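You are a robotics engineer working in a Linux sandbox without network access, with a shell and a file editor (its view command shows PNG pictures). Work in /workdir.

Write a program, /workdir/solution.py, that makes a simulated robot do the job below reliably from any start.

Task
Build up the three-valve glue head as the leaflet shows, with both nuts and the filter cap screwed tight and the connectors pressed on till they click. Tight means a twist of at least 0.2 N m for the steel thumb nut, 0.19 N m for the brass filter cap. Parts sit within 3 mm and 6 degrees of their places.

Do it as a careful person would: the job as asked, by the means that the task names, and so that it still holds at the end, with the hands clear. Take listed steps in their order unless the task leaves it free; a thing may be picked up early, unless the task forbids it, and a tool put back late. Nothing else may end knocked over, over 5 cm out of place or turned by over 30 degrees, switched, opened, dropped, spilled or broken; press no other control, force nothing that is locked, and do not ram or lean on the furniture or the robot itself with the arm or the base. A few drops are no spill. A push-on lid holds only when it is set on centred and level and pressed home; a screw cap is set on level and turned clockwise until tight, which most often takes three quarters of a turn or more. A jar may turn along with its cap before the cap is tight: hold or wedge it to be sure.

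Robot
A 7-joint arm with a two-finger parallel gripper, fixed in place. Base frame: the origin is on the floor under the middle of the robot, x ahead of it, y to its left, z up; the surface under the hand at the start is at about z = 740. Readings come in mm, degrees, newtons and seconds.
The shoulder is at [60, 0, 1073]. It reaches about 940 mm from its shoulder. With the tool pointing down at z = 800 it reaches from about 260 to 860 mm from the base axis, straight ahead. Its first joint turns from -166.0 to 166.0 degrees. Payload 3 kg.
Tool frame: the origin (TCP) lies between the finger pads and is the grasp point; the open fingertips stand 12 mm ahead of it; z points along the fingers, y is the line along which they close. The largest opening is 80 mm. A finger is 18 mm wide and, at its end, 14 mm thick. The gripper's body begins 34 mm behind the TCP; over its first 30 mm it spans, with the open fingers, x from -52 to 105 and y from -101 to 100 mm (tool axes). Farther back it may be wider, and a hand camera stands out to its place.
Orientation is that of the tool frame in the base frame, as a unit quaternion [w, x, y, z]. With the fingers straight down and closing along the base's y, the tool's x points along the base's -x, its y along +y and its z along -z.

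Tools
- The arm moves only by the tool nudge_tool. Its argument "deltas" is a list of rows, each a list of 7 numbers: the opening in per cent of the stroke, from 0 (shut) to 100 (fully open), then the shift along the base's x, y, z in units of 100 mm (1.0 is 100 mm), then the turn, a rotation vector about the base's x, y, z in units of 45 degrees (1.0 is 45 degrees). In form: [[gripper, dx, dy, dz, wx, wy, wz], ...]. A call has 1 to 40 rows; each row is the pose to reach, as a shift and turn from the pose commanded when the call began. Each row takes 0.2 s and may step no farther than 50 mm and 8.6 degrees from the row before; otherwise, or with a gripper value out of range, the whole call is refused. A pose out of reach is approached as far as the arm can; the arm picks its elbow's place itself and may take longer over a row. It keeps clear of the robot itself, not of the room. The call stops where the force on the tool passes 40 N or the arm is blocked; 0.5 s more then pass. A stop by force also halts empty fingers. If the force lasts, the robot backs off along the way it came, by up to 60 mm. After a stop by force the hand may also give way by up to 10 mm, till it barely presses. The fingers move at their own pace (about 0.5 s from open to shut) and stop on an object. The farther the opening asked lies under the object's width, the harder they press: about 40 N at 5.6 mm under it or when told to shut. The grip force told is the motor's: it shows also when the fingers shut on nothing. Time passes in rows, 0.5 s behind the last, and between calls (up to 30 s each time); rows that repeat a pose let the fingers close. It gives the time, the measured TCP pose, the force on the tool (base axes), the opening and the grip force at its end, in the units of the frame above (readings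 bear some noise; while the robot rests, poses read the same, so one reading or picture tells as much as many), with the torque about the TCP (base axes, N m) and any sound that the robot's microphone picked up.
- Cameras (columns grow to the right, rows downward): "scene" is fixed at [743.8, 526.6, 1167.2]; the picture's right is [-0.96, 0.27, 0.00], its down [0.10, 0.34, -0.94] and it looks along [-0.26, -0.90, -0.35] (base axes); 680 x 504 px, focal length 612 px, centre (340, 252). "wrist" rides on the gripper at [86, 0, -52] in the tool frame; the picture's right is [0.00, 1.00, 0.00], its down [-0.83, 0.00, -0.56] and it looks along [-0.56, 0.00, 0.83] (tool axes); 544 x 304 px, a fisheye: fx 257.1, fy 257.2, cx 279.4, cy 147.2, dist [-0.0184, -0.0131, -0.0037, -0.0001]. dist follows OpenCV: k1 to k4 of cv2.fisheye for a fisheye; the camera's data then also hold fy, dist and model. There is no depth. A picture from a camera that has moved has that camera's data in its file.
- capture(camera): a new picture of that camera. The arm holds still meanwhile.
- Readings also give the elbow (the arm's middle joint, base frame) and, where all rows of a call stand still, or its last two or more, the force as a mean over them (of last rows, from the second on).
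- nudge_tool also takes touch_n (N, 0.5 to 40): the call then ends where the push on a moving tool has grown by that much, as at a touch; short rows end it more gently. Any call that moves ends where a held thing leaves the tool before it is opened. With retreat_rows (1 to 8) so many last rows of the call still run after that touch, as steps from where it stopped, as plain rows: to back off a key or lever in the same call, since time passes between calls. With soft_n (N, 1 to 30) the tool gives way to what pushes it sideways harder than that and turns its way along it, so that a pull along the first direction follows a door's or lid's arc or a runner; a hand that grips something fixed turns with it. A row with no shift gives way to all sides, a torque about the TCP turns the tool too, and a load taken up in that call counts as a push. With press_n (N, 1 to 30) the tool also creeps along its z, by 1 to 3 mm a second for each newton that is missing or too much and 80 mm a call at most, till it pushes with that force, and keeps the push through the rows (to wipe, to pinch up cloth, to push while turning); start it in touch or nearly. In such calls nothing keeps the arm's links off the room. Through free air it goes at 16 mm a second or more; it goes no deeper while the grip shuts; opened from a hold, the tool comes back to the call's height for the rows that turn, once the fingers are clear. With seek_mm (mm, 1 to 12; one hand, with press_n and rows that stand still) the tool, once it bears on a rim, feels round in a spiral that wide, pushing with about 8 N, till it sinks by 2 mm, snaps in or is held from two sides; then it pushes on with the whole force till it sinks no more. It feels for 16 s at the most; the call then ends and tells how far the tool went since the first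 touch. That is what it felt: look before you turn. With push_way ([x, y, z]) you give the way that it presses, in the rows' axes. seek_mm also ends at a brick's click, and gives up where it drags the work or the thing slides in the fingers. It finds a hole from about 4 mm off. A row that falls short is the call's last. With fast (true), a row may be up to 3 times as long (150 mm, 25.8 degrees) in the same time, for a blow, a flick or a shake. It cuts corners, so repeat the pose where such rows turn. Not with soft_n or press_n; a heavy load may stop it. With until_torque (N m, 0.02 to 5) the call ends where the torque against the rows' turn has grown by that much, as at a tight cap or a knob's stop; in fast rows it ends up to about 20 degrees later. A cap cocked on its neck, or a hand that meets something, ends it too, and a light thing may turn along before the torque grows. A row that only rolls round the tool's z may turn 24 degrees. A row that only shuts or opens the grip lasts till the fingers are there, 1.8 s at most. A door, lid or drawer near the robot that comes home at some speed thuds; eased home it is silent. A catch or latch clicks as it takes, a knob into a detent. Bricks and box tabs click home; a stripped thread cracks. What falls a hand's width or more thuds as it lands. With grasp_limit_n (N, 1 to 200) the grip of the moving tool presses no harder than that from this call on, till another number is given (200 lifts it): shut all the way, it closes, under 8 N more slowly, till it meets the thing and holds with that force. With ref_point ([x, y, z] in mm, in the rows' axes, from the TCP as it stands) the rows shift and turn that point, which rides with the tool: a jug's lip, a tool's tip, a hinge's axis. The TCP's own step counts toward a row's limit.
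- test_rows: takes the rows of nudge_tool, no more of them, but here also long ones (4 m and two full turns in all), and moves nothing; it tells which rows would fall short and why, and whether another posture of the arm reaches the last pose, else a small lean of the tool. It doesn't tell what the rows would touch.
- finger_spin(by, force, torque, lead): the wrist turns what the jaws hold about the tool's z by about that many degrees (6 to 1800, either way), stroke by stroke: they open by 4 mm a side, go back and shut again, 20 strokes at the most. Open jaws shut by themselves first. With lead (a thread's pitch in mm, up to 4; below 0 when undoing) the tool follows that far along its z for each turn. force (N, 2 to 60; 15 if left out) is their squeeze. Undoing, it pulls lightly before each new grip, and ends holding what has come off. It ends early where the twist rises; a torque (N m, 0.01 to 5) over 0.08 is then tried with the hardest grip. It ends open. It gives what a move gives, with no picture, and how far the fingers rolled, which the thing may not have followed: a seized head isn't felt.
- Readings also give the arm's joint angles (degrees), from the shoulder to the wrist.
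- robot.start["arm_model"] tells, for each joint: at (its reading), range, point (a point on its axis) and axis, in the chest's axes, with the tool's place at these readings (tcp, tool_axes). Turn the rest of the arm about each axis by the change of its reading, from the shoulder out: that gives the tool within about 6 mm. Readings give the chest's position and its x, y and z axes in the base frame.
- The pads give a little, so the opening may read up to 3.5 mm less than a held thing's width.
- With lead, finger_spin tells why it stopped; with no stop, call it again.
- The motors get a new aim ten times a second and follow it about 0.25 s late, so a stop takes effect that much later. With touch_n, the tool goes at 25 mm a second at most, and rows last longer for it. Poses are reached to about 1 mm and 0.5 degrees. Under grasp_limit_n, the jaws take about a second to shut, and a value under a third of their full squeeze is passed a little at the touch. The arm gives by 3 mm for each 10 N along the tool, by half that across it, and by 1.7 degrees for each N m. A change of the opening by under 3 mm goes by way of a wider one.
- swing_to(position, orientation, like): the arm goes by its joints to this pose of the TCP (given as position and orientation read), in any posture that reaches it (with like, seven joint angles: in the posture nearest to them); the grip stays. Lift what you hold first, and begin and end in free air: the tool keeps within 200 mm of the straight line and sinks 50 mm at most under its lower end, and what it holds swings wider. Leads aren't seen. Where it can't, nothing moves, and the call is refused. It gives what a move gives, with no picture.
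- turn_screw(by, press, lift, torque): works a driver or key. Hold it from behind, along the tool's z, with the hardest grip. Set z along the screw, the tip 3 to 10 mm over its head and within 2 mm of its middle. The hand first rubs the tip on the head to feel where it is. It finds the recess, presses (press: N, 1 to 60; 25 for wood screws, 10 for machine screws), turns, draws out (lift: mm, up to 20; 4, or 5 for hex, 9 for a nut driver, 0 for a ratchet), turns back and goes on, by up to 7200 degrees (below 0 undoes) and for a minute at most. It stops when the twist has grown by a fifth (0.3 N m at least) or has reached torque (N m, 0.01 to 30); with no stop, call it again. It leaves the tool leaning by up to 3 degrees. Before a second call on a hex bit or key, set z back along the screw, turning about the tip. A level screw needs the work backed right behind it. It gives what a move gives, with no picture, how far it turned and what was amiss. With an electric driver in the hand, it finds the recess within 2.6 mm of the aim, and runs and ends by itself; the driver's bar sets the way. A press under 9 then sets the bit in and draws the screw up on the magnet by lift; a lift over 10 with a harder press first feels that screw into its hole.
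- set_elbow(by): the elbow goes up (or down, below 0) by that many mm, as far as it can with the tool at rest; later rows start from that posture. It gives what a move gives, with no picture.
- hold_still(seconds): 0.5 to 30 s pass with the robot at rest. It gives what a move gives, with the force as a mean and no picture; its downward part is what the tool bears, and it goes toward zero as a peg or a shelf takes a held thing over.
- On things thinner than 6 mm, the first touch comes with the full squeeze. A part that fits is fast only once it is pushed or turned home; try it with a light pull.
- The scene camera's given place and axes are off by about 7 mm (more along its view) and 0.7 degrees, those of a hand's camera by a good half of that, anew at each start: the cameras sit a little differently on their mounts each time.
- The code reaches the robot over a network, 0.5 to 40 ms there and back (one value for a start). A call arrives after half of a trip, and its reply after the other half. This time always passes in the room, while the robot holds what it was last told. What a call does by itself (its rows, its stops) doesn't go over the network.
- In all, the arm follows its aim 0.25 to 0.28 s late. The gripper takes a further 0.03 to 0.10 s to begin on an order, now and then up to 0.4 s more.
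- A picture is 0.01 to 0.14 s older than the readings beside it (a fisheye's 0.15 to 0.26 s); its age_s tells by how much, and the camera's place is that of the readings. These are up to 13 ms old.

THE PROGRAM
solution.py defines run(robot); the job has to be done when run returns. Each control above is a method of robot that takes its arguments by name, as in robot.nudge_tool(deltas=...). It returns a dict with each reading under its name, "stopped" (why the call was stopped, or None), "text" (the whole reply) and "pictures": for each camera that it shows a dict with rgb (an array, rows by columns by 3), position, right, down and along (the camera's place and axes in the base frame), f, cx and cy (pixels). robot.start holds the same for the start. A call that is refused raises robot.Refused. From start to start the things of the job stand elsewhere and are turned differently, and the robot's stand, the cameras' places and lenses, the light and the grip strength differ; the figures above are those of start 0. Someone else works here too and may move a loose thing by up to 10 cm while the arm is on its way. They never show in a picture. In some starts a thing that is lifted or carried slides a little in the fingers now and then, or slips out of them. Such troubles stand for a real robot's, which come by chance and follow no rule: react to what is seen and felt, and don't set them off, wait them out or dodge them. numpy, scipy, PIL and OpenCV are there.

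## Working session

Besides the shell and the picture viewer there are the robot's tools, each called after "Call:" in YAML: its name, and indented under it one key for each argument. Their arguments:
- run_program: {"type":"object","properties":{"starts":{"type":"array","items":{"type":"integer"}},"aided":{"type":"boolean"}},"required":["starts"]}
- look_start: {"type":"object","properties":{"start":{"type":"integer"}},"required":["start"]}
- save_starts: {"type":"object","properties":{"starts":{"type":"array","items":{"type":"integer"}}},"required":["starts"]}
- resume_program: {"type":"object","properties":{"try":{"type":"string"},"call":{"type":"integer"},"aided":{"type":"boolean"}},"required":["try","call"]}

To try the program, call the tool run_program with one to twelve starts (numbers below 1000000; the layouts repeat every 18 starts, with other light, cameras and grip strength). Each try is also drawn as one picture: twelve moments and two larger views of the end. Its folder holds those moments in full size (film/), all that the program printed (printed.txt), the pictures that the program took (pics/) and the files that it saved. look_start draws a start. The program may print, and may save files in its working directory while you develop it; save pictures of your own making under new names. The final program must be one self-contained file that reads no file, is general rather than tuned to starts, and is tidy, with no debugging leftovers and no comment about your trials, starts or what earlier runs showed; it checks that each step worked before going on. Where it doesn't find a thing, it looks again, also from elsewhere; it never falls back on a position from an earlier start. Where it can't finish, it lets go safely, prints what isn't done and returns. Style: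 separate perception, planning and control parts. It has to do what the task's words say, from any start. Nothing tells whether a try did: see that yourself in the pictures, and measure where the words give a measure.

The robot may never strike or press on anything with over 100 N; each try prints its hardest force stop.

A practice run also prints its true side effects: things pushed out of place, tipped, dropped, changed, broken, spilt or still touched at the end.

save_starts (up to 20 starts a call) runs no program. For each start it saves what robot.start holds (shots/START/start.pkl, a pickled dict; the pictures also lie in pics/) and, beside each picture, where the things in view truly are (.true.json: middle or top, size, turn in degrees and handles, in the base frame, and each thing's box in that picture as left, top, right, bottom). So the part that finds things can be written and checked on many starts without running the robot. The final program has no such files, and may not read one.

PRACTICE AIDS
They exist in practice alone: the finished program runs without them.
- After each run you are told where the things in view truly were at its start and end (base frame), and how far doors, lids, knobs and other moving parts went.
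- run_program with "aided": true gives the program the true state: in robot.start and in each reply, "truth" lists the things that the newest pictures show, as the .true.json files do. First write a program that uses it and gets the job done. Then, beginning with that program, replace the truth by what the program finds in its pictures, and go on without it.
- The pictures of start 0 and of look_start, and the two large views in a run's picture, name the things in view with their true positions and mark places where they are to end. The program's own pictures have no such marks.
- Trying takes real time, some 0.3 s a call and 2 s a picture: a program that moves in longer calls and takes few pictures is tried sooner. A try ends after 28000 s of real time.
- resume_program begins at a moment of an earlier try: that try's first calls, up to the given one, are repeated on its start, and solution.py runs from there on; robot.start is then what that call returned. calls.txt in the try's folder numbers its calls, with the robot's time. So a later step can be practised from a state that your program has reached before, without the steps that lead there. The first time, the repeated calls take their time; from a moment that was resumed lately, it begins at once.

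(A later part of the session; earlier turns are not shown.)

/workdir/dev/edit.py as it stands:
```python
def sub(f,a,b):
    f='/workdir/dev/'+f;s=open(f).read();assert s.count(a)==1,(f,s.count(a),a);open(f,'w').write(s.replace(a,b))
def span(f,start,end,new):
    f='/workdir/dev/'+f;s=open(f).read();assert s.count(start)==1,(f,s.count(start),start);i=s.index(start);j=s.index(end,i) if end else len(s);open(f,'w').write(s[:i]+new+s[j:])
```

```bash
cd /workdir/dev; wc -l p*.py d_run.py vw.py edit.py; cat p1_core.py p2_kit.py
```

```text
   242 p1_core.py
   145 p2_kit.py
   257 p3_view.py
   124 p3b_find.py
   268 p4_bench.py
   152 p5_plan.py
   181 p5b_grasp.py
   128 p6_arm.py
   452 p7_job.py
    74 d_run.py
    24 vw.py
     4 edit.py
  2051 total
"""Builds the three-valve glue head of the leaflet.

Lengths are in mm, angles in degrees, forces in N; poses are 4x4 matrices in the base frame.
The parts of this file: geometry, the models of the kit, perception, planning, control, the job.
"""
import functools
import itertools

import cv2
import numpy as np
from scipy import ndimage
from scipy.spatial.transform import Rotation

# ----------------------------------------------------------------------------------------------
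# Geometry
# ----------------------------------------------------------------------------------------------

X, Y, Z = np.eye(3)


def unit(v):
    v = np.asarray(v, float)
    return v / (np.linalg.norm(v, axis=-1, keepdims=True) + 1e-12)


def shift(x=0.0, y=0.0, z=0.0):
    pose = np.eye(4)
    pose[:3, 3] = x, y, z
    return pose


def turn(axis, degrees):
    pose = np.eye(4)
    pose[:3, :3] = cv2.Rodrigues(np.radians(np.asarray(axis, float) * degrees))[0]
    return pose


def inverse(pose):
    out = np.eye(4)
    out[:3, :3] = pose[:3, :3].T
    out[:3, 3] = -pose[:3, 3] @ pose[:3, :3]
    return out


def apply(pose, points):
    return np.asarray(points, float) @ pose[:3, :3].T + pose[:3, 3]


def nudged(pose, twist):
    """The pose after a shift and a turn (six numbers) in its own axes."""
    return pose @ shift(*twist[:3]) @ turn(twist[3:], 1.0)


def twist_of(pose):
    return np.r_[pose[:3, 3], Rotation.from_matrix(pose[:3, :3]).as_rotvec(degrees=True)]


def gap(a, b):
    """Shift and rotation vector, in base axes, that lead from pose a to pose b."""
    spin = Rotation.from_matrix(b[:3, :3] @ a[:3, :3].T).as_rotvec(degrees=True)
    return b[:3, 3] - a[:3, 3], spin


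def between(a, b, share):
    move, spin = gap(a, b)
    pose = turn(spin, share) @ a
    pose[:3, 3] = a[:3, 3] + move * share
    return pose


def yaw_of(pose):
    return bearing(pose[:3, 0])


def bearing(point):
    return float(np.degrees(np.arctan2(point[1], point[0])))


def tilt_of(pose):
    return angle_between(pose[:3, 2], Z)


def angle_between(a, b):
    return float(np.degrees(np.arccos(np.clip(unit(a) @ unit(b), -1, 1))))


def wrap(degrees, period=360.0):
    return (degrees + period / 2) % period - period / 2


def lattice(*axes):
    """All combinations of the values along each axis, one point to a row."""
    return np.stack(np.meshgrid(*axes, indexing='ij'), -1).reshape(-1, len(axes)).astype(float)


def distance(a, b):
    return float(np.linalg.norm(a[:3, 3] - b[:3, 3]))


class Solid:
    """A convex body: its bounding planes, its corners and sample points on its edges.

    An edge sample is a row of point, tangent and the normals of the two faces that meet there.
    """
    SIDES = 12

    def __init__(self, frame, planes=(), corners=(), edges=(), mantle=None):
        self.planes = np.reshape(planes, (-1, 4)) @ (inverse(frame) * np.outer((1, 1, 1, -1), (1, 1, 1, -1)))
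        self.corners = apply(frame, np.reshape(corners, (-1, 3)))
        self.edges = np.concatenate([np.zeros((0, 4, 3)), *edges]) @ frame[:3, :3].T
        self.edges[:, 0] += frame[:3, 3]
        self.mantle = mantle and (frame, *mantle)


def box(x0, x1, y0, y1, z0, z1, step=3.0, edges='all', frame=np.eye(4)):
    low, high = np.array([x0, y0, z0], float), np.array([x1, y1, z1], float)
    planes = np.array([[*a, h] for a, h in zip(np.eye(3), high)]
                      + [[*-a, -l] for a, l in zip(np.eye(3), low)])
    samples = []
    for along in range(3):
        a, b = [k for k in range(3) if k != along]
        count = max(2, int((high[along] - low[along]) / step))
        for sa, sb in itertools.product((-1, 1), repeat=2):
            if edges == 'none' or (edges == 'top' and (b, sb) != (2, 1)):
                continue
            rows = np.zeros((count, 4, 3))
            rows[:, 0, along] = np.linspace(low[along], high[along], count + 2)[1:-1]
            rows[:, 0, a] = high[a] if sa > 0 else low[a]
            rows[:, 0, b] = high[b] if sb > 0 else low[b]
            rows[:, 1, along], rows[:, 2, a], rows[:, 3, b] = 1, sa, sb
            samples.append(rows)
    corners = np.array(list(itertools.product((x0, x1), (y0, y1), (z0, z1))), float)
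    return Solid(frame, np.resize(planes, (Solid.SIDES + 2, 4)), corners, samples)


def spokes(count):
    angles = (np.arange(count) + 0.5) * 2 * np.pi / count
    return np.stack([np.cos(angles), np.sin(angles), 0 * angles], 1)


def circle_samples(radius, z, face, wall):
    out = spokes(int(np.clip(2.2 * radius, 10, 36)))
    flat = face * Z + 0 * out
    return np.stack([radius * out + z * Z, np.cross(Z, out), flat, out if wall else flat], 1)


def rod(radius, z0, z1, frame=np.eye(4), rims=(True, True), sides=True):
    """A cylinder along the z of its frame; rims and sides tell which outlines show in pictures."""
    offsets = np.r_[np.full(Solid.SIDES, radius * np.cos(np.pi / Solid.SIDES)), z1, -z0]
    planes = np.c_[np.vstack([spokes(Solid.SIDES), Z, -Z]), offsets]
    corners = np.vstack([radius * spokes(16) + z * Z for z in (z0, z1)])
    samples = [circle_samples(radius, z, face, True) for z, face, shown in zip((z0, z1), (-1, 1), rims) if shown]
    return Solid(frame, planes, corners, samples, (radius, z0, z1) if sides else None)


def rim(radius, z, frame=np.eye(4), face=1):
    """The edge of a hole or a spot on a flat face."""
    return Solid(frame, edges=[circle_samples(radius, z, face, False)])


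class Shape:
    """A rigid thing made of convex solids."""

    def __init__(self, *solids):
        self.solids = [s for s in solids if len(s.planes)]
        self.planes = np.array([s.planes for s in self.solids])
        self.corners = np.vstack([s.corners for s in self.solids])
        self.edges = np.concatenate([s.edges for s in solids])
        self.mantles = [s.mantle for s in solids if s.mantle]
        ends = np.cumsum([len(s.corners) for s in self.solids])
        self.spans = [slice(a, b) for a, b in zip([0, *ends], ends)]
        self.middle = (self.corners.min(0) + self.corners.max(0)) / 2
        self.sizes = np.sort(np.ptp(self.corners, axis=0))
        self.area = self.sizes[0] * self.sizes[1]
        self.radius = np.linalg.norm(self.corners - self.middle, axis=1).max()

    def outline(self, eye):
        """Points and tangents of the edges that face the eye, in the shape's own frame."""
        facing = np.einsum('nkj,nj->nk', self.edges[:, 2:], unit(eye - self.edges[:, 0])).max(1) > 0.02
        points, tangents = [self.edges[facing, 0]], [self.edges[facing, 1]]
        for frame, radius, z0, z1 in self.mantles:
            level = apply(inverse(frame), eye) * (1, 1, 0)
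            near = radius / (np.linalg.norm(level) + 1e-9)
            if near < 0.8:
                heights = np.linspace(z0, z1, max(2, int((z1 - z0) / 2.5)) + 2)[1:-1, None] * Z
                for side in (-1, 1):
                    foot = near * unit(level) + side * np.sqrt(1 - near ** 2) * np.cross(Z, unit(level))
                    points.append(apply(frame, radius * foot + heights))
                    tangents.append(np.tile(frame[:3, 2], (len(heights), 1)))
        return np.vstack(points), np.vstack(tangents)

    def hides(self, eye, points, margin=-0.25):
        """Which points lie behind this shape (grown by margin), all in the shape's own frame."""
        sight = eye - points
        length = np.linalg.norm(sight, axis=1)
        sight = sight / length[:, None]
        along = ((self.middle - points) * sight).sum(1)
        aside = np.linalg.norm(self.middle - points - along[:, None] * sight, axis=1)
        near = np.flatnonzero((aside < self.radius + abs(margin)) & (along > -self.radius))
        hidden = np.zeros(len(points), bool)
        if len(near):
            normals = self.planes[..., :3].reshape(-1, 3).T
            slack = self.planes[..., 3].ravel() + margin - points[near] @ normals
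            rate = sight[near] @ normals + 1e-9
            size = (len(near), *self.planes.shape[:2])
            cross = (slack / rate).reshape(size)
            leaving = (rate > 0).reshape(size)
            enter = np.where(leaving, 0, cross).max(2).clip(0)
            leave = np.minimum(np.where(leaving, cross, np.inf).min(2), length[near, None])
            hidden[near] = (leave > enter + 0.05).any(1)
        return hidden

    def clearance(self, points):
        """About how far the points (own frame) are from the shape; below 0 inside it."""
        heights = np.einsum('nj,skj->nsk', points, self.planes[..., :3]) - self.planes[..., 3]
        return heights.max(2).min(1)


class Body:
    """A shape at a pose."""

    def __init__(self, kind, pose, shape=None):
        self.kind = kind
        self.pose = pose
        self.shape = shape or SHAPES[kind]

    @property
    def place(self):
        return self.pose[:3, 3]

    @property
    def middle(self):
        return apply(self.pose, self.shape.middle)

    @property
    def points(self):
        return apply(self.pose, np.vstack([self.shape.corners, self.shape.edges[:, 0]]))

    def hides(self, eye, points, margin=-0.25):
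        back = inverse(self.pose)
        return self.shape.hides(apply(back, eye), apply(back, points), margin)


# ----------------------------------------------------------------------------------------------
# The kit and the hand
#
# A part's frame has its origin in the middle of its foot, with z up as it is fitted. The manifold's
# origin is on the table under valve 2, with x toward the filter port and y away from its front.
# ----------------------------------------------------------------------------------------------

TABLE = 740.0
VALVES = (-65.0, 0.0, 65.0)
STUDS = (-32.5, 32.5)
PORT = 132.0
DECK = 56.0
RACK_SLOTS = [shift(x, 0, 4) for x in (-45, 0, 45)]
SOCKET = shift(0, -31, 10)
GLAND = shift(z=13.9) @ turn(X, 90)
GLAND_SPOTS = apply(GLAND, np.vstack([r * spokes(8) + z * Z for r, z in ((2.5, 20.8), (5.8, 18), (6.3, 14))]))
THREAD_LEAD = 1.5
LEAFLET_HALF_WIDTH, LEAFLET_LEAN = 210.0, turn(X, -33)

SHAPES = {
    'manifold': Shape(
        box(-93, 157, -23, 23, 32, 56.3, edges='top'), box(-93, 157, -20, 20, 0, 32, edges='none'),
        box(-124, 188, -34.5, 34.5, 0, 3, step=6),
        *[rod(3.9, 56, 126.3, shift(x), rims=(False, True)) for x in STUDS],
        *[rod(6.3, 56, 68, shift(x)) for x in VALVES], *[rim(3.5, 68, shift(x)) for x in VALVES],
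        rod(15.6, 56, 68, shift(PORT)), rim(11.4, 68, shift(PORT))),
    'deck': Shape(box(-93, 157, -23, 23, 0, 0.3)),
    'leaflet': Shape(box(-LEAFLET_HALF_WIDTH, LEAFLET_HALF_WIDTH, 0, 2, 0, 320, step=10, frame=LEAFLET_LEAN),
                     box(-LEAFLET_HALF_WIDTH, LEAFLET_HALF_WIDTH, 2, 175, 0, 1, edges='none')),
    'rack': Shape(box(-69.2, 69.2, -18, 18, 0, 28.6)),
    'seal': Shape(rod(12.9, 0, 8), rim(7.9, 8), rim(7.9, 0, face=-1)),
    'plunger': Shape(rod(6, 24.5, 49, rims=(True, False)), rod(4.45, 49, 50.3, rims=(False, True), sides=False),
                     rod(6, 31.6, 42.5, sides=False), rod(2, 6, 24.5, rims=(False, False)),
                     rod(0.8, 0, 6, rims=(False, False), sides=False)),
    'tube': Shape(rod(13.9, 0, 6.1), rod(9.4, 6, 37.8), rod(4, 37.8, 48.4, rims=(True, False)),
                  rod(2.2, 48.4, 51.2, rims=(False, True), sides=False)),
    'coil': Shape(box(-16.8, 16.8, -16.8, 16.8, 0, 34.1), rim(10.1, 34.1), box(-10.8, 10.8, -42.7, -16.8, 0, 9.9),
                  box(-6.1, 6.1, -34.7, -27.3, 9.9, 15.8, step=2)),
    'bar': Shape(box(-78.9, 78.9, -11.9, 11.9, 0, 9.8), *[rim(5.1, 9.8, shift(x)) for x in VALVES],
                 *[rim(4.7, 9.8, shift(x)) for x in STUDS]),
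    'nut': Shape(rod(13.4, 6.1, 15.6), rim(4.3, 15.6), rod(7.6, 0, 6.1, rims=(True, False))),
    'connector': Shape(box(-10.8, 10.8, -10.7, 10.7, 1, 23.5), box(-10, 10, -10, 10, 0, 1, edges='none'), rim(2.5, 25),
                       rod(6.2, 10.7, 16.5, GLAND), rod(5.7, 16.5, 19.3, GLAND, rims=(False, False)),
                       rod(4.1, 19.3, 20.7, GLAND, rims=(False, True), sides=False)),
    'filter': Shape(rod(10.4, 0, 46.2), rim(7.9, 46.2)),
    'cap': Shape(rod(19.9, 0, 39.8), rod(16.6, 39.8, 43, rims=(False, True), sides=False)),
}

# The colour that fills a thing's silhouette, and the colour that is not to be seen right round it.
COLOURS = {'deck': ('white', 'white'), 'rack': ('white', 'white'),
           'seal': ('blue', 'blue'), 'bar': ('red', 'red'), 'tube': ('brass', 'brass'), 'cap': ('brass', 'brass'),
           'coil': ('thing', 'grey'), 'connector': ('grey', 'grey'), 'nut': ('grey', 'grey'),
           'filter': ('grey', 'grey'), 'plunger': ('grey', 'grey')}

# After how many degrees about its z a thing is the same again; 0 for round things.
PERIODS = {'deck': 180, 'rack': 180, 'bar': 180, 'coil': 360, 'connector': 360}


class Grip:
    """Where the pads may bite: a point of the part, the hand's turn about its z, the width there, and a cost."""

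    def __init__(self, point, yaw, width, cost=0.0):
        self.frame, self.width, self.cost = shift(*point) @ turn(Z, yaw), width, cost


class Part:
    """How a kind of part is fitted and handled.

    seats: its places on the manifold. mouth: how far over its seat it first meets what guides it.
    lies: turns into its other rests. thread: how far over its seat it comes to rest before it is turned.
    """

    def __init__(self, name, seats, mouth, grips, lies=(), squeeze=35.0, thread=0.0):
        self.name, self.seats, self.mouth, self.grips = name, seats, mouth, grips
        self.lies, self.squeeze, self.thread = list(lies), squeeze, thread


ON_SIDES = [turn(Y, 90), turn(Y, -90), turn(X, -90)]
UPSIDE_DOWN = turn(Y, 180)

# In the order of the leaflet.
PARTS = {
    'seal': Part('seal', [shift(x, 0, DECK) for x in VALVES], 12, [Grip((0, 0, 7), 0, 25.8)], [turn(Y, 90)]),
    'plunger': Part('plunger needle', [shift(x, 0, 46) for x in VALVES], 22, [Grip((0, 0, 38), 0, 12)], [turn(Y, 90)]),
    'tube': Part('core tube', [shift(x, 0, 64) for x in VALVES], 32, [Grip((0, 0, 27), 0, 18.8)], [turn(Y, 96.5)]),
    'coil': Part('valve coil', [shift(x, 0, 70) for x in VALVES], 34,
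                 [*[Grip((0, 0, 26), yaw, 33.6) for yaw in (0, 180)],
                  *[Grip((0, 0, 22), yaw, 33.6) for yaw in (90, 270)]], [*ON_SIDES, UPSIDE_DOWN]),
    'bar': Part('clamp bar', [shift(0, 0, 104)], 22,
                [Grip((x, 0, 7.5), 0, 23.8, abs(x)) for x in (0, -16, 16, -50, 50)]),
    'nut': Part('thumb nut', [shift(x, 0, 114) for x in STUDS], 12, [Grip((0, 0, 11.5), 0, 26.4)],
                [UPSIDE_DOWN, turn(Y, 90), turn(Y, 50)], thread=7.3),
    'connector': Part('connector', [shift(x, 0, 70) @ SOCKET for x in VALVES], 8,
                      [Grip((0, 0, 14), 90, 21.4), Grip((0, 0, 14), 270, 21.4, 15),
                       *[Grip((0, -4.9, 14), yaw, 31.2, 30) for yaw in (0, 180)]], [*ON_SIDES, UPSIDE_DOWN]),
    'filter': Part('filter screen', [shift(PORT, 0, 44)], 24, [Grip((0, 0, 34), 0, 21.2)], [turn(Y, 90)], squeeze=20.0),
    'cap': Part('filter cap', [shift(PORT, 0, DECK)], 12, [Grip((0, 0, 35), 0, 39.8)], [turn(Y, 90), UPSIDE_DOWN],
                thread=5.0),
}
STEPS = [(kind, index) for kind, part in PARTS.items() for index in range(len(part.seats))]


def name_of(kind, index):
    return PARTS[kind].name + f' {index + 1}' * (len(PARTS[kind].seats) > 1)


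class Rest:
    """A way for a thing to lie on a level: its turn from upright, its middle's height and the yaws to try."""

    def __init__(self, kind, spin=np.eye(4)):
        shape = SHAPES[kind]
        self.turn = spin
        self.height = -apply(spin, shape.corners - shape.middle)[:, 2].min()
        period = PERIODS.get(kind, 0) if abs(spin[2, 2]) > 0.99 else 360
        step = min(12.0, np.degrees(0.25 * shape.sizes[1] / shape.radius))
        self.yaws = np.linspace(0, period, int(period / step) + 1, endpoint=False)


def hand_shape(width):
    """The fingers and the underside of the gripper, a little too large, as they hide things."""
    solids = [box(-24, 24, -102, 102, -100, -32, edges='none')]
    for side in (1, -1):
        solids.append(box(-10.5, 10.5, *sorted([side * (width / 2 - 1.5), side * (width / 2 + 16)]), -14, 13.5,
                          edges='none'))
        solids.append(box(-12, 12, *sorted([side * width / 2, side * (width / 2 + 28)]), -40, -10, edges='none'))
    return Shape(*solids)


def skin(x0, x1, y0, y1, z0, z1, pitch):
    """Points on the faces of a box."""
    low, high = np.array([x0, y0, z0]), np.array([x1, y1, z1])
    points = lattice(*[np.linspace(a, b, int(abs(b - a) / pitch) + 2) for a, b in zip(low, high)])
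    return points[((points == low) | (points == high)).any(1)]


@functools.lru_cache(64)
def hand_points(width):
    """Points all over the hand in the tool frame: fingers, body, the box on its back, the camera, the wrist."""
    finger = np.vstack([skin(-9, 9, 0, 14.5, -6, 12, 4), skin(-10, 10, 0, 21, -11, -6, 5),
                        skin(-10.5, 10.5, 0, 26.5, -34, -11, 6)]) + width / 2 * Y
    wrist = [56 * spokes(28) + z * Z for z in range(-260, -100, 14)]
    return np.vstack([finger, finger * (1, -1, 1), skin(-18.5, 18.5, -102, 102, -62, -31, 7),
                      skin(-32, 32, -102, 102, -105, -64, 12), skin(-53, -28, -16, 16, -80, -41, 6),
                      skin(76, 113, -14, 14, -90, -44, 8), skin(31, 76, -8, 8, -105, -62, 10), *wrist])
```

```bash
cd /workdir/dev; cat p3_view.py p3b_find.py
```

```text
# ----------------------------------------------------------------------------------------------
# Perception: cameras and the fitting of shapes to edges
# ----------------------------------------------------------------------------------------------


def ramp(values, zero, one):
    return np.clip((values - zero) / (one - zero), 0, 1)


def colour_maps(image, valid):
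    """For each material, how much each pixel looks like it (0 to 1), judged against the green table top."""
    logs = np.log(cv2.GaussianBlur(image, (0, 0), 0.6) + 12)
    tones = np.dstack([logs[..., 0] - logs[..., 1], logs[..., 2] - logs[..., 1], logs[..., 1]])
    lit = tones[valid & (image[..., 1] > 45)]
    counts, reds, blues = np.histogram2d(lit[:, 0], lit[:, 1], 70, [(-0.6, 0.1), (-0.5, 0.2)])
    greenish = np.add.outer(reds[1:], blues[1:]) < -0.16
    peak = np.unravel_index(np.argmax(ndimage.gaussian_filter(counts * greenish, 1.5)), counts.shape)
    ground = np.array([reds[peak[0]] + 0.005, blues[peak[1]] + 0.005])
    plain = (valid & (np.abs(tones[..., :2] - ground).max(2) < 0.05)).astype(np.float32)
    usual = np.r_[ground, np.median(tones[plain > 0, 2]) if plain.any() else 4.8]

    def spread(values):
        return cv2.resize(cv2.GaussianBlur(values[::4, ::4], (0, 0), 5), image.shape[1::-1])

    local = (spread(tones * plain[..., None]) + 0.02 * usual) / (spread(plain)[..., None] + 0.02)
    red, blue, light = np.moveaxis((tones - local).astype(np.float32), 2, 0)
    maps = {'red': ramp(red, 0.45, 0.7) * ramp(red + blue, 0.3, 0.55),
            'blue': ramp(blue - red, 0.2, 0.45) * ramp(blue, 0.12, 0.3) * ramp(light + blue, -1.2, -0.9)}
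    maps['brass'] = ramp(red - blue, 0.15, 0.35) * ramp(light + red, -1.2, -0.8) * (1 - maps['red'])
    pale = np.maximum(ramp(red + blue, 0.04, 0.16), ramp(np.abs(light + 0.1), 0.45, 0.8))
    maps['grey'] = pale * (1 - np.max(list(maps.values()), 0))
    maps['thing'] = np.max(list(maps.values()), 0)
    maps['white'] = maps['thing'] * ramp(light, -0.1, 0.15)
    maps['dark'] = ramp(light, -0.55, -0.95)
    maps['table'] = (1 - maps['thing']) * ramp(red + blue, 0.1, 0.05)
    return maps


class Mount:
    """How the hand camera really sits, as a correction of the place that is told for it."""
    DOUBT = (3, 3, 3, 0.5, 0.5, 0.5, 0.003)

    def __init__(self):
        self.correction = np.eye(4)
        self.zoom = 1.0


class View:
    """A picture with its camera and, for the hand camera, the state of the hand."""
    FIELD = np.radians(58)
    WOBBLE = (0.15, 0.15, 0.15, 0.04, 0.04, 0.04)

    def __init__(self, picture, mount=None, tool=None, width=80.0):
        left, _, right = np.linalg.svd(np.array([picture[k] for k in ('right', 'down', 'along')], float).T)
        self.told = shift(*picture['position'])
        self.told[:3, :3] = left @ right
        self.mount = mount or Mount()
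        self.wobble = np.eye(4)
        self.focal = np.array([picture['f'], picture.get('fy', picture['f'])], float)
        self.centre = np.array([picture['cx'], picture['cy']], float)
        self.dist = np.array(picture['dist']) if picture.get('model') == 'fisheye' else None
        self.image = np.asarray(picture['rgb'])[..., :3].astype(np.float32)
        self.tool = tool
        self.fingers = [] if tool is None else [Body('hand', tool, hand_shape(width))]
        self.covers = {}

    def grid(self):
        height, width = self.image.shape[:2]
        return np.dstack(np.meshgrid(np.arange(width), np.arange(height)))

    def maps(self):
        return colour_maps(self.image, self.free(()) > 0)

    def free(self, bodies):
        """1 where the picture shows neither the hand nor any of the bodies, else 0."""
        coarse = self.grid[::2, ::2]
        covered, far = ~self.frames(coarse, 0), None
        for body in (*self.fingers, *bodies):
            key = body.kind, body.pose.tobytes()
            if key not in self.covers:
                far = self.eye + 3000 * self.rays(coarse).reshape(-1, 3) if far is None else far
                self.covers[key] = body.hides(self.eye, far, 1.5).reshape(covered.shape)
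            covered = covered | self.covers[key]
        return cv2.resize(np.float32(~covered), self.image.shape[1::-1], interpolation=cv2.INTER_NEAREST)

    def scale(self, point):
        """Pixels to a mm at the point."""
        return self.focal[0] / np.linalg.norm(point - self.eye)

    @property
    def pose(self):
        return self.told @ self.mount.correction @ self.wobble

    @property
    def eye(self):
        return self.pose[:3, 3]

    def bend(self, angle):
        k, square = self.dist, angle * angle
        return 1 + square * (k[0] + square * (k[1] + square * (k[2] + square * k[3])))

    def pixels(self, local):
        side = np.hypot(local[..., 0], local[..., 1]) + 1e-9
        if self.dist is None:
            scale = 1 / np.maximum(local[..., 2], 1e-3)
        else:
            angle = np.minimum(np.arctan2(side, local[..., 2]), 1.3)
            scale = angle * self.bend(angle) / side
        return local[..., :2] * scale[..., None] * self.focal * self.mount.zoom + self.centre

    def project(self, points):
        return self.pixels(apply(inverse(self.pose), points))

    def rays(self, pixels):
        flat = (np.asarray(pixels, float) - self.centre) / self.focal / self.mount.zoom
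        side = np.linalg.norm(flat, axis=-1, keepdims=True) + 1e-9
        angle = np.arctan(side) if self.dist is None else np.minimum(side, 1.15)
        if self.dist is not None:
            for _ in range(6):
                angle = np.minimum(side, 1.15) / self.bend(angle)
        return np.concatenate([flat / side * np.sin(angle), np.cos(angle)], -1) @ self.pose[:3, :3].T

    def on_level(self, pixels, z):
        rays = self.rays(pixels)
        return self.eye + rays * ((z - self.eye[2]) / np.minimum(rays[..., 2:], -1e-3))

    def frames(self, pixels, border=3):
        height, width = self.image.shape[:2]
        inside = ((pixels >= border) & (pixels <= (width - 1 - border, height - 1 - border))).all(-1)
        if self.dist is not None:
            inside &= np.linalg.norm((pixels - self.centre) / self.focal, axis=-1) < self.FIELD - border / self.focal[0]
        return inside

    def sees(self, points, others=()):
        seen = self.frames(self.project(points))
        for body in (*self.fingers, *others):
            index = np.flatnonzero(seen)
            if len(index):
                seen[index] = ~body.hides(self.eye, points[index])
        return seen


def sample(image, pixels, how=cv2.INTER_LINEAR, border=cv2.BORDER_REPLICATE):
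    pixels = np.asarray(pixels, np.float32)
    grid = pixels if pixels.ndim == 3 else pixels[None]
    values = cv2.remap(image, grid[..., 0], grid[..., 1], how, borderMode=border)
    return values if pixels.ndim == 3 else values[0]


def match_edges(view, body, others, span):
    """Seeks the picture's edge across each visible outline point of the body, up to span pixels off.

    Gives the points, the edge normals in the picture, the offsets found and their weights.
    """
    eye = view.eye
    local, tangents = body.shape.outline(apply(inverse(body.pose), eye))
    points = apply(body.pose, local)
    seen = view.sees(points, [body] + [o for o in others if o is not body])
    if not seen.any():
        return np.zeros((0, 3)), np.zeros((0, 2)), np.zeros(0), np.zeros(0)
    points, tangents = points[seen], tangents[seen] @ body.pose[:3, :3].T
    pixels = view.project(points)
    along = unit(view.project(points + 0.1 * tangents) - pixels)
    across = np.stack([along[:, 1], -along[:, 0]], 1)
    steps = np.arange(-span - 1, span + 1.01, 0.25)
    line = pixels[:, None] + steps[:, None] * across[:, None]
    profile = sum(sample(view.image, line + k * along[:, None], cv2.INTER_CUBIC) for k in (-1, 0, 1)) / 3
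    slope = np.linalg.norm(profile[:, 4:] - profile[:, :-4], axis=2)
    steps = steps[3:-3]
    before, here, after = slope[:, :-2], slope[:, 1:-1], slope[:, 2:]
    merit = np.sqrt(np.minimum(here, 90)) * np.exp(-(steps / span) ** 2) * ((here >= before) & (here >= after))
    pick = np.arange(len(points)), merit.argmax(1)
    curve = np.minimum(before[pick] - 2 * here[pick] + after[pick], -1e-6)
    offsets = steps[pick[1]] + 0.125 * np.clip((before[pick] - after[pick]) / curve, -1, 1)
    weights = np.clip((here[pick] - 5) / 20, 0, 1) * (merit[pick] > 0)
    return points, across, offsets, weights


def edge_rates(view, frame, points, across):
    """How far the edges move in the picture as the points follow a twist of the frame."""
    pixels = view.project(points)
    pull = np.stack([((view.project(points + 0.02 * axis) - pixels) * across).sum(1) / 0.02
                     for axis in frame[:3, :3].T], 1)
    return np.c_[pull, np.cross(apply(inverse(frame), points), pull) * np.pi / 180]


def trust(offsets, weights, span):
    return weights / (1 + (offsets / np.maximum(0.45, 0.3 * span)) ** 2) ** 2 / 0.5 ** 2


def agreement(offsets, weights):
    return float(np.mean(weights * np.exp(-(offsets / 0.9) ** 2)))


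def fit(body, views, doubt, others=(), off=3.0, frame=None):
    """Moves the body, which may be some mm off, till its outline lies on the edges of the views.

    doubt: how unsure its pose is, as six standard deviations in the frame (level and at its middle if left out).
    Gives the share of the outline that found an edge.
    """
    first = shift(*body.middle) if frame is None else frame
    frame, local = first, inverse(first) @ body.pose
    stiffness = np.diag(1 / np.maximum(doubt, 1e-3) ** 2)
    for narrowing in (1, 0.65, 0.4, 0):
        blocks = []
        for view in views:
            span = round(float(np.clip(narrowing * off * view.scale(body.middle), 1.5 + narrowing, 14)) * 4) / 4
            points, across, offsets, weights = match_edges(view, body, others, span)
            if len(points):
                blocks.append((edge_rates(view, frame, points, across), offsets, weights, np.full(len(points), span)))
        if sum(len(block[1]) for block in blocks) < 8:
            return 0.0
        rates, offsets, weights, spans = (np.concatenate(part) for part in zip(*blocks))
        drift, step = twist_of(inverse(first) @ frame), np.zeros(6)
        for width in (2 * spans, spans, spans):
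            weighed = rates.T * trust(offsets - rates @ step, weights, width)
            step = np.linalg.solve(weighed @ rates + stiffness, weighed @ offsets - stiffness @ drift)
        frame = nudged(frame, step)
        body.pose = frame @ local
    return agreement(offsets - rates @ step, weights)


def calibrate(views, bodies, doubts, spans=(4, 3, 2, 1.5, 1.5)):
    """Fits the camera's mount together with the bodies and the small pose errors of each view."""
    mount = views[0].mount
    sigma = np.r_[Mount.DOUBT, np.ravel(doubts), np.tile(View.WOBBLE, len(views))]
    stiffness = np.diag(1 / np.maximum(sigma, 1e-4) ** 2)
    firsts = [b.pose for b in bodies]
    for span in spans:
        blocks = []
        for (v, view), (b, body) in itertools.product(enumerate(views), enumerate(bodies)):
            points, across, offsets, weights = match_edges(view, body, bodies, span)
            if len(points):
                rates = np.zeros((len(points), len(sigma)))
                at = 7 + 6 * (len(bodies) + v)
                rates[:, :6] = rates[:, at:at + 6] = -edge_rates(view, view.pose, points, across)
                rates[:, 6] = ((view.project(points) - view.centre) * across).sum(1)
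                rates[:, 7 + 6 * b:13 + 6 * b] = edge_rates(view, body.pose, points, across)
                blocks.append((rates, offsets, weights))
        rates, offsets, weights = (np.concatenate(part) for part in zip(*blocks))
        drift = np.concatenate([twist_of(mount.correction), [mount.zoom - 1]]
                               + [twist_of(inverse(f) @ b.pose) for f, b in zip(firsts, bodies)]
                               + [twist_of(view.wobble) for view in views])
        step = np.zeros(len(sigma))
        for width in (2 * span, span, span):
            weighed = rates.T * trust(offsets - rates @ step, weights, width) / 4
            step = np.linalg.solve(weighed @ rates + stiffness, weighed @ offsets - stiffness @ drift)
        mount.correction, mount.zoom = nudged(mount.correction, step[:6]), mount.zoom + step[6]
        twists = step[7:].reshape(-1, 6)
        for body, twist in zip(bodies, twists):
            body.pose = nudged(body.pose, twist)
        for view, twist in zip(views, twists[len(bodies):]):
            view.wobble = nudged(view.wobble, twist)
    return agreement(offsets - rates @ step, weights)


# ----------------------------------------------------------------------------------------------
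# Perception: silhouettes and the search for things
# ----------------------------------------------------------------------------------------------


class Window:
    """A small, straight picture cut out of a view, centred on a point and scaled in mm at that point."""
    BAND = cv2.getStructuringElement(cv2.MORPH_ELLIPSE, (7, 7))

    def __init__(self, view, centre, half, pitch):
        self.eye, self.pitch = view.eye, pitch
        self.range = np.linalg.norm(centre - self.eye)
        along = (centre - self.eye) / self.range
        right = unit(np.cross(along, view.pose[:3, 1]))
        self.axes = np.array([right, np.cross(along, right), along])
        steps = np.arange(-half, half + 1) * pitch
        self.pixels = view.project(centre + np.dstack(np.meshgrid(steps, steps)) @ self.axes[:2])

    def place(self, points):
        """Where points show, in pixels from the window's middle."""
        local = (points - self.eye) @ self.axes.T
        return local[..., :2] * (self.range / self.pitch / np.maximum(local[..., 2:], 0.2 * self.range))

    def stencil(self, body, half):
        """Weights for the body's silhouette and for a narrow band round it, each summing to 1."""
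        mask = np.zeros((2 * half + 1, 2 * half + 1), np.uint8)
        spots = ((self.place(apply(body.pose, body.shape.corners)) + half) * 16).astype(np.int32)
        for part in body.shape.spans:
            cv2.fillConvexPoly(mask, cv2.convexHull(spots[part]), 1, cv2.LINE_4, 4)
        band = cv2.dilate(mask, self.BAND) - mask
        return [layer * np.float32(1 / max(1, cv2.countNonZero(layer))) for layer in (mask, band)]


class Evidence:
    """What some views show of one kind of thing, leaving out what the bodies already known explain."""

    def __init__(self, kind, views, known):
        self.kind, self.shape, self.views, self.known = kind, SHAPES[kind], views, known
        self.pitch = float(np.clip(self.shape.radius / 18, 1, 6))
        self.reach = float(np.clip(0.4 * self.shape.radius, 12, 50))
        self.layers = []
        inner, outer = COLOURS[kind]
        for view in views:
            free = view.free(known)
            self.layers.append(cv2.merge([view.maps[inner] * free, -view.maps[outer] * free, free]))

    def hints(self, frame, half_x, half_y, height, allowed):
        """Spots in a rectangle round the frame's origin where the views agree on a patch of the thing's colour."""
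        breadth = self.shape.sizes[1]
        pitch = breadth / 6
        xs, ys = np.arange(-half_x, half_x, pitch), np.arange(-half_y, half_y, pitch)
        points = apply(frame, lattice(xs, ys, [0])).reshape(len(xs), len(ys), 3) * (1, 1, 0) + height * Z
        votes = sum(sample(layers, view.project(points), border=cv2.BORDER_CONSTANT)
                    for view, layers in zip(self.views, self.layers))
        near, far = (cv2.GaussianBlur(votes, (0, 0), spread) for spread in (1.5, 6))
        hope = near[..., 0] / (near[..., 2] + 0.3) - far[..., 0] / (far[..., 2] + 0.3)
        hopeful = (hope > 0.12) & allowed(points)
        points, hope, spots = points[hopeful], hope[hopeful], []
        while len(hope) and len(spots) < 40:
            spots.append(points[hope.argmax()])
            apart = np.linalg.norm(points - spots[-1], axis=1) > 1.3 * self.reach
            points, hope = points[apart], hope[apart]
        return spots

    def scores(self, centre, turns, offsets):
        """How well the silhouettes match (1 at best), for each turn and each offset of the middle from centre."""
        half = int(1.15 * self.shape.radius / self.pitch) + 4
        spare = int(1.3 * np.linalg.norm(offsets, axis=-1).max() / self.pitch) + 1
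        cuts = []
        for view, layers in zip(self.views, self.layers):
            if view.frames(view.project(centre), -0.5 * self.shape.radius * view.scale(centre)):
                window = Window(view, centre, half + spare, self.pitch)
                cut = sample(layers, window.pixels, border=cv2.BORDER_CONSTANT)
                cuts.append((cut[..., 2].mean() ** 2 / window.range, window, cut))
        cuts = sorted(cuts, key=lambda entry: -entry[0])[:4]
        bodies = [Body(self.kind, shift(*centre) @ t @ shift(*-self.shape.middle)) for t in turns]
        total, weight = np.zeros((2, len(turns), *offsets.shape[:2]))
        for _, window, cut in cuts:
            spots = window.place(centre + offsets) + spare
            votes, free = np.ascontiguousarray(cut[..., :2]), np.ascontiguousarray(cut[..., 2])
            for k, body in enumerate(bodies):
                inside, band = window.stencil(body, half)
                total[k] += sample(cv2.matchTemplate(votes, cv2.merge([inside, band]), cv2.TM_CCORR), spots)
                weight[k] += sample(cv2.matchTemplate(free, inside, cv2.TM_CCORR), spots)
        return total / np.maximum(weight, 0.8 + 0.4 * (len(cuts) > 1))

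    def likeness(self, body):
        return float(self.scores(body.middle, [shift(*-body.place) @ body.pose], np.zeros((1, 1, 3)))[0, 0, 0])

    def gland(self, body):
        """Whether a connector's black gland is where its pose has it: 1 if so, 0 if not, a half where it is hidden."""
        spots, votes = apply(body.pose, GLAND_SPOTS), [0.5] * 4
        for view in self.views:
            votes += list(sample(view.maps['dark'], view.project(spots))[view.sees(spots, [body, *self.known])])
        return float(np.mean(votes))

    def merit(self, body, share):
        """How sure it is that the body is there, given the share of its outline that lies on edges.

        Silhouettes only count against the table.
        """
        raised = body.points[:, 2].min() > TABLE + 3.5
        merit = share if raised else share * (self.likeness(body) + 0.3)
        return merit * (0.6 + 0.5 * self.gland(body)) if self.kind == 'connector' else merit

    def matches(self, spots, rests, level=TABLE):
        """For each spot and rest, the body on the level nearby whose silhouettes match best, with its score."""
        steps = np.linspace(-self.reach, self.reach, 2 * int(self.reach / self.pitch) + 1)
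        offsets = lattice(steps, steps, [0]).reshape(len(steps), len(steps), 3)
        found = []
        for spot, rest in itertools.product(spots, rests):
            turns = [turn(Z, yaw) @ rest.turn for yaw in rest.yaws]
            centre = np.array([spot[0], spot[1], level + rest.height])
            for _ in range(2):
                scores = self.scores(centre, turns, offsets)
                k, i, j = np.unravel_index(scores.argmax(), scores.shape)
                centre = centre + offsets[i, j]
                if scores[k, i, j] < 0.35 or np.abs(offsets[i, j]).max() < self.reach - 0.1:
                    break
            if scores[k, i, j] > 0.25:
                pose = shift(*centre) @ turns[k] @ shift(*-self.shape.middle)
                found.append((scores[k, i, j], Body(self.kind, pose)))
        return sorted(found, key=lambda entry: -entry[0])
```

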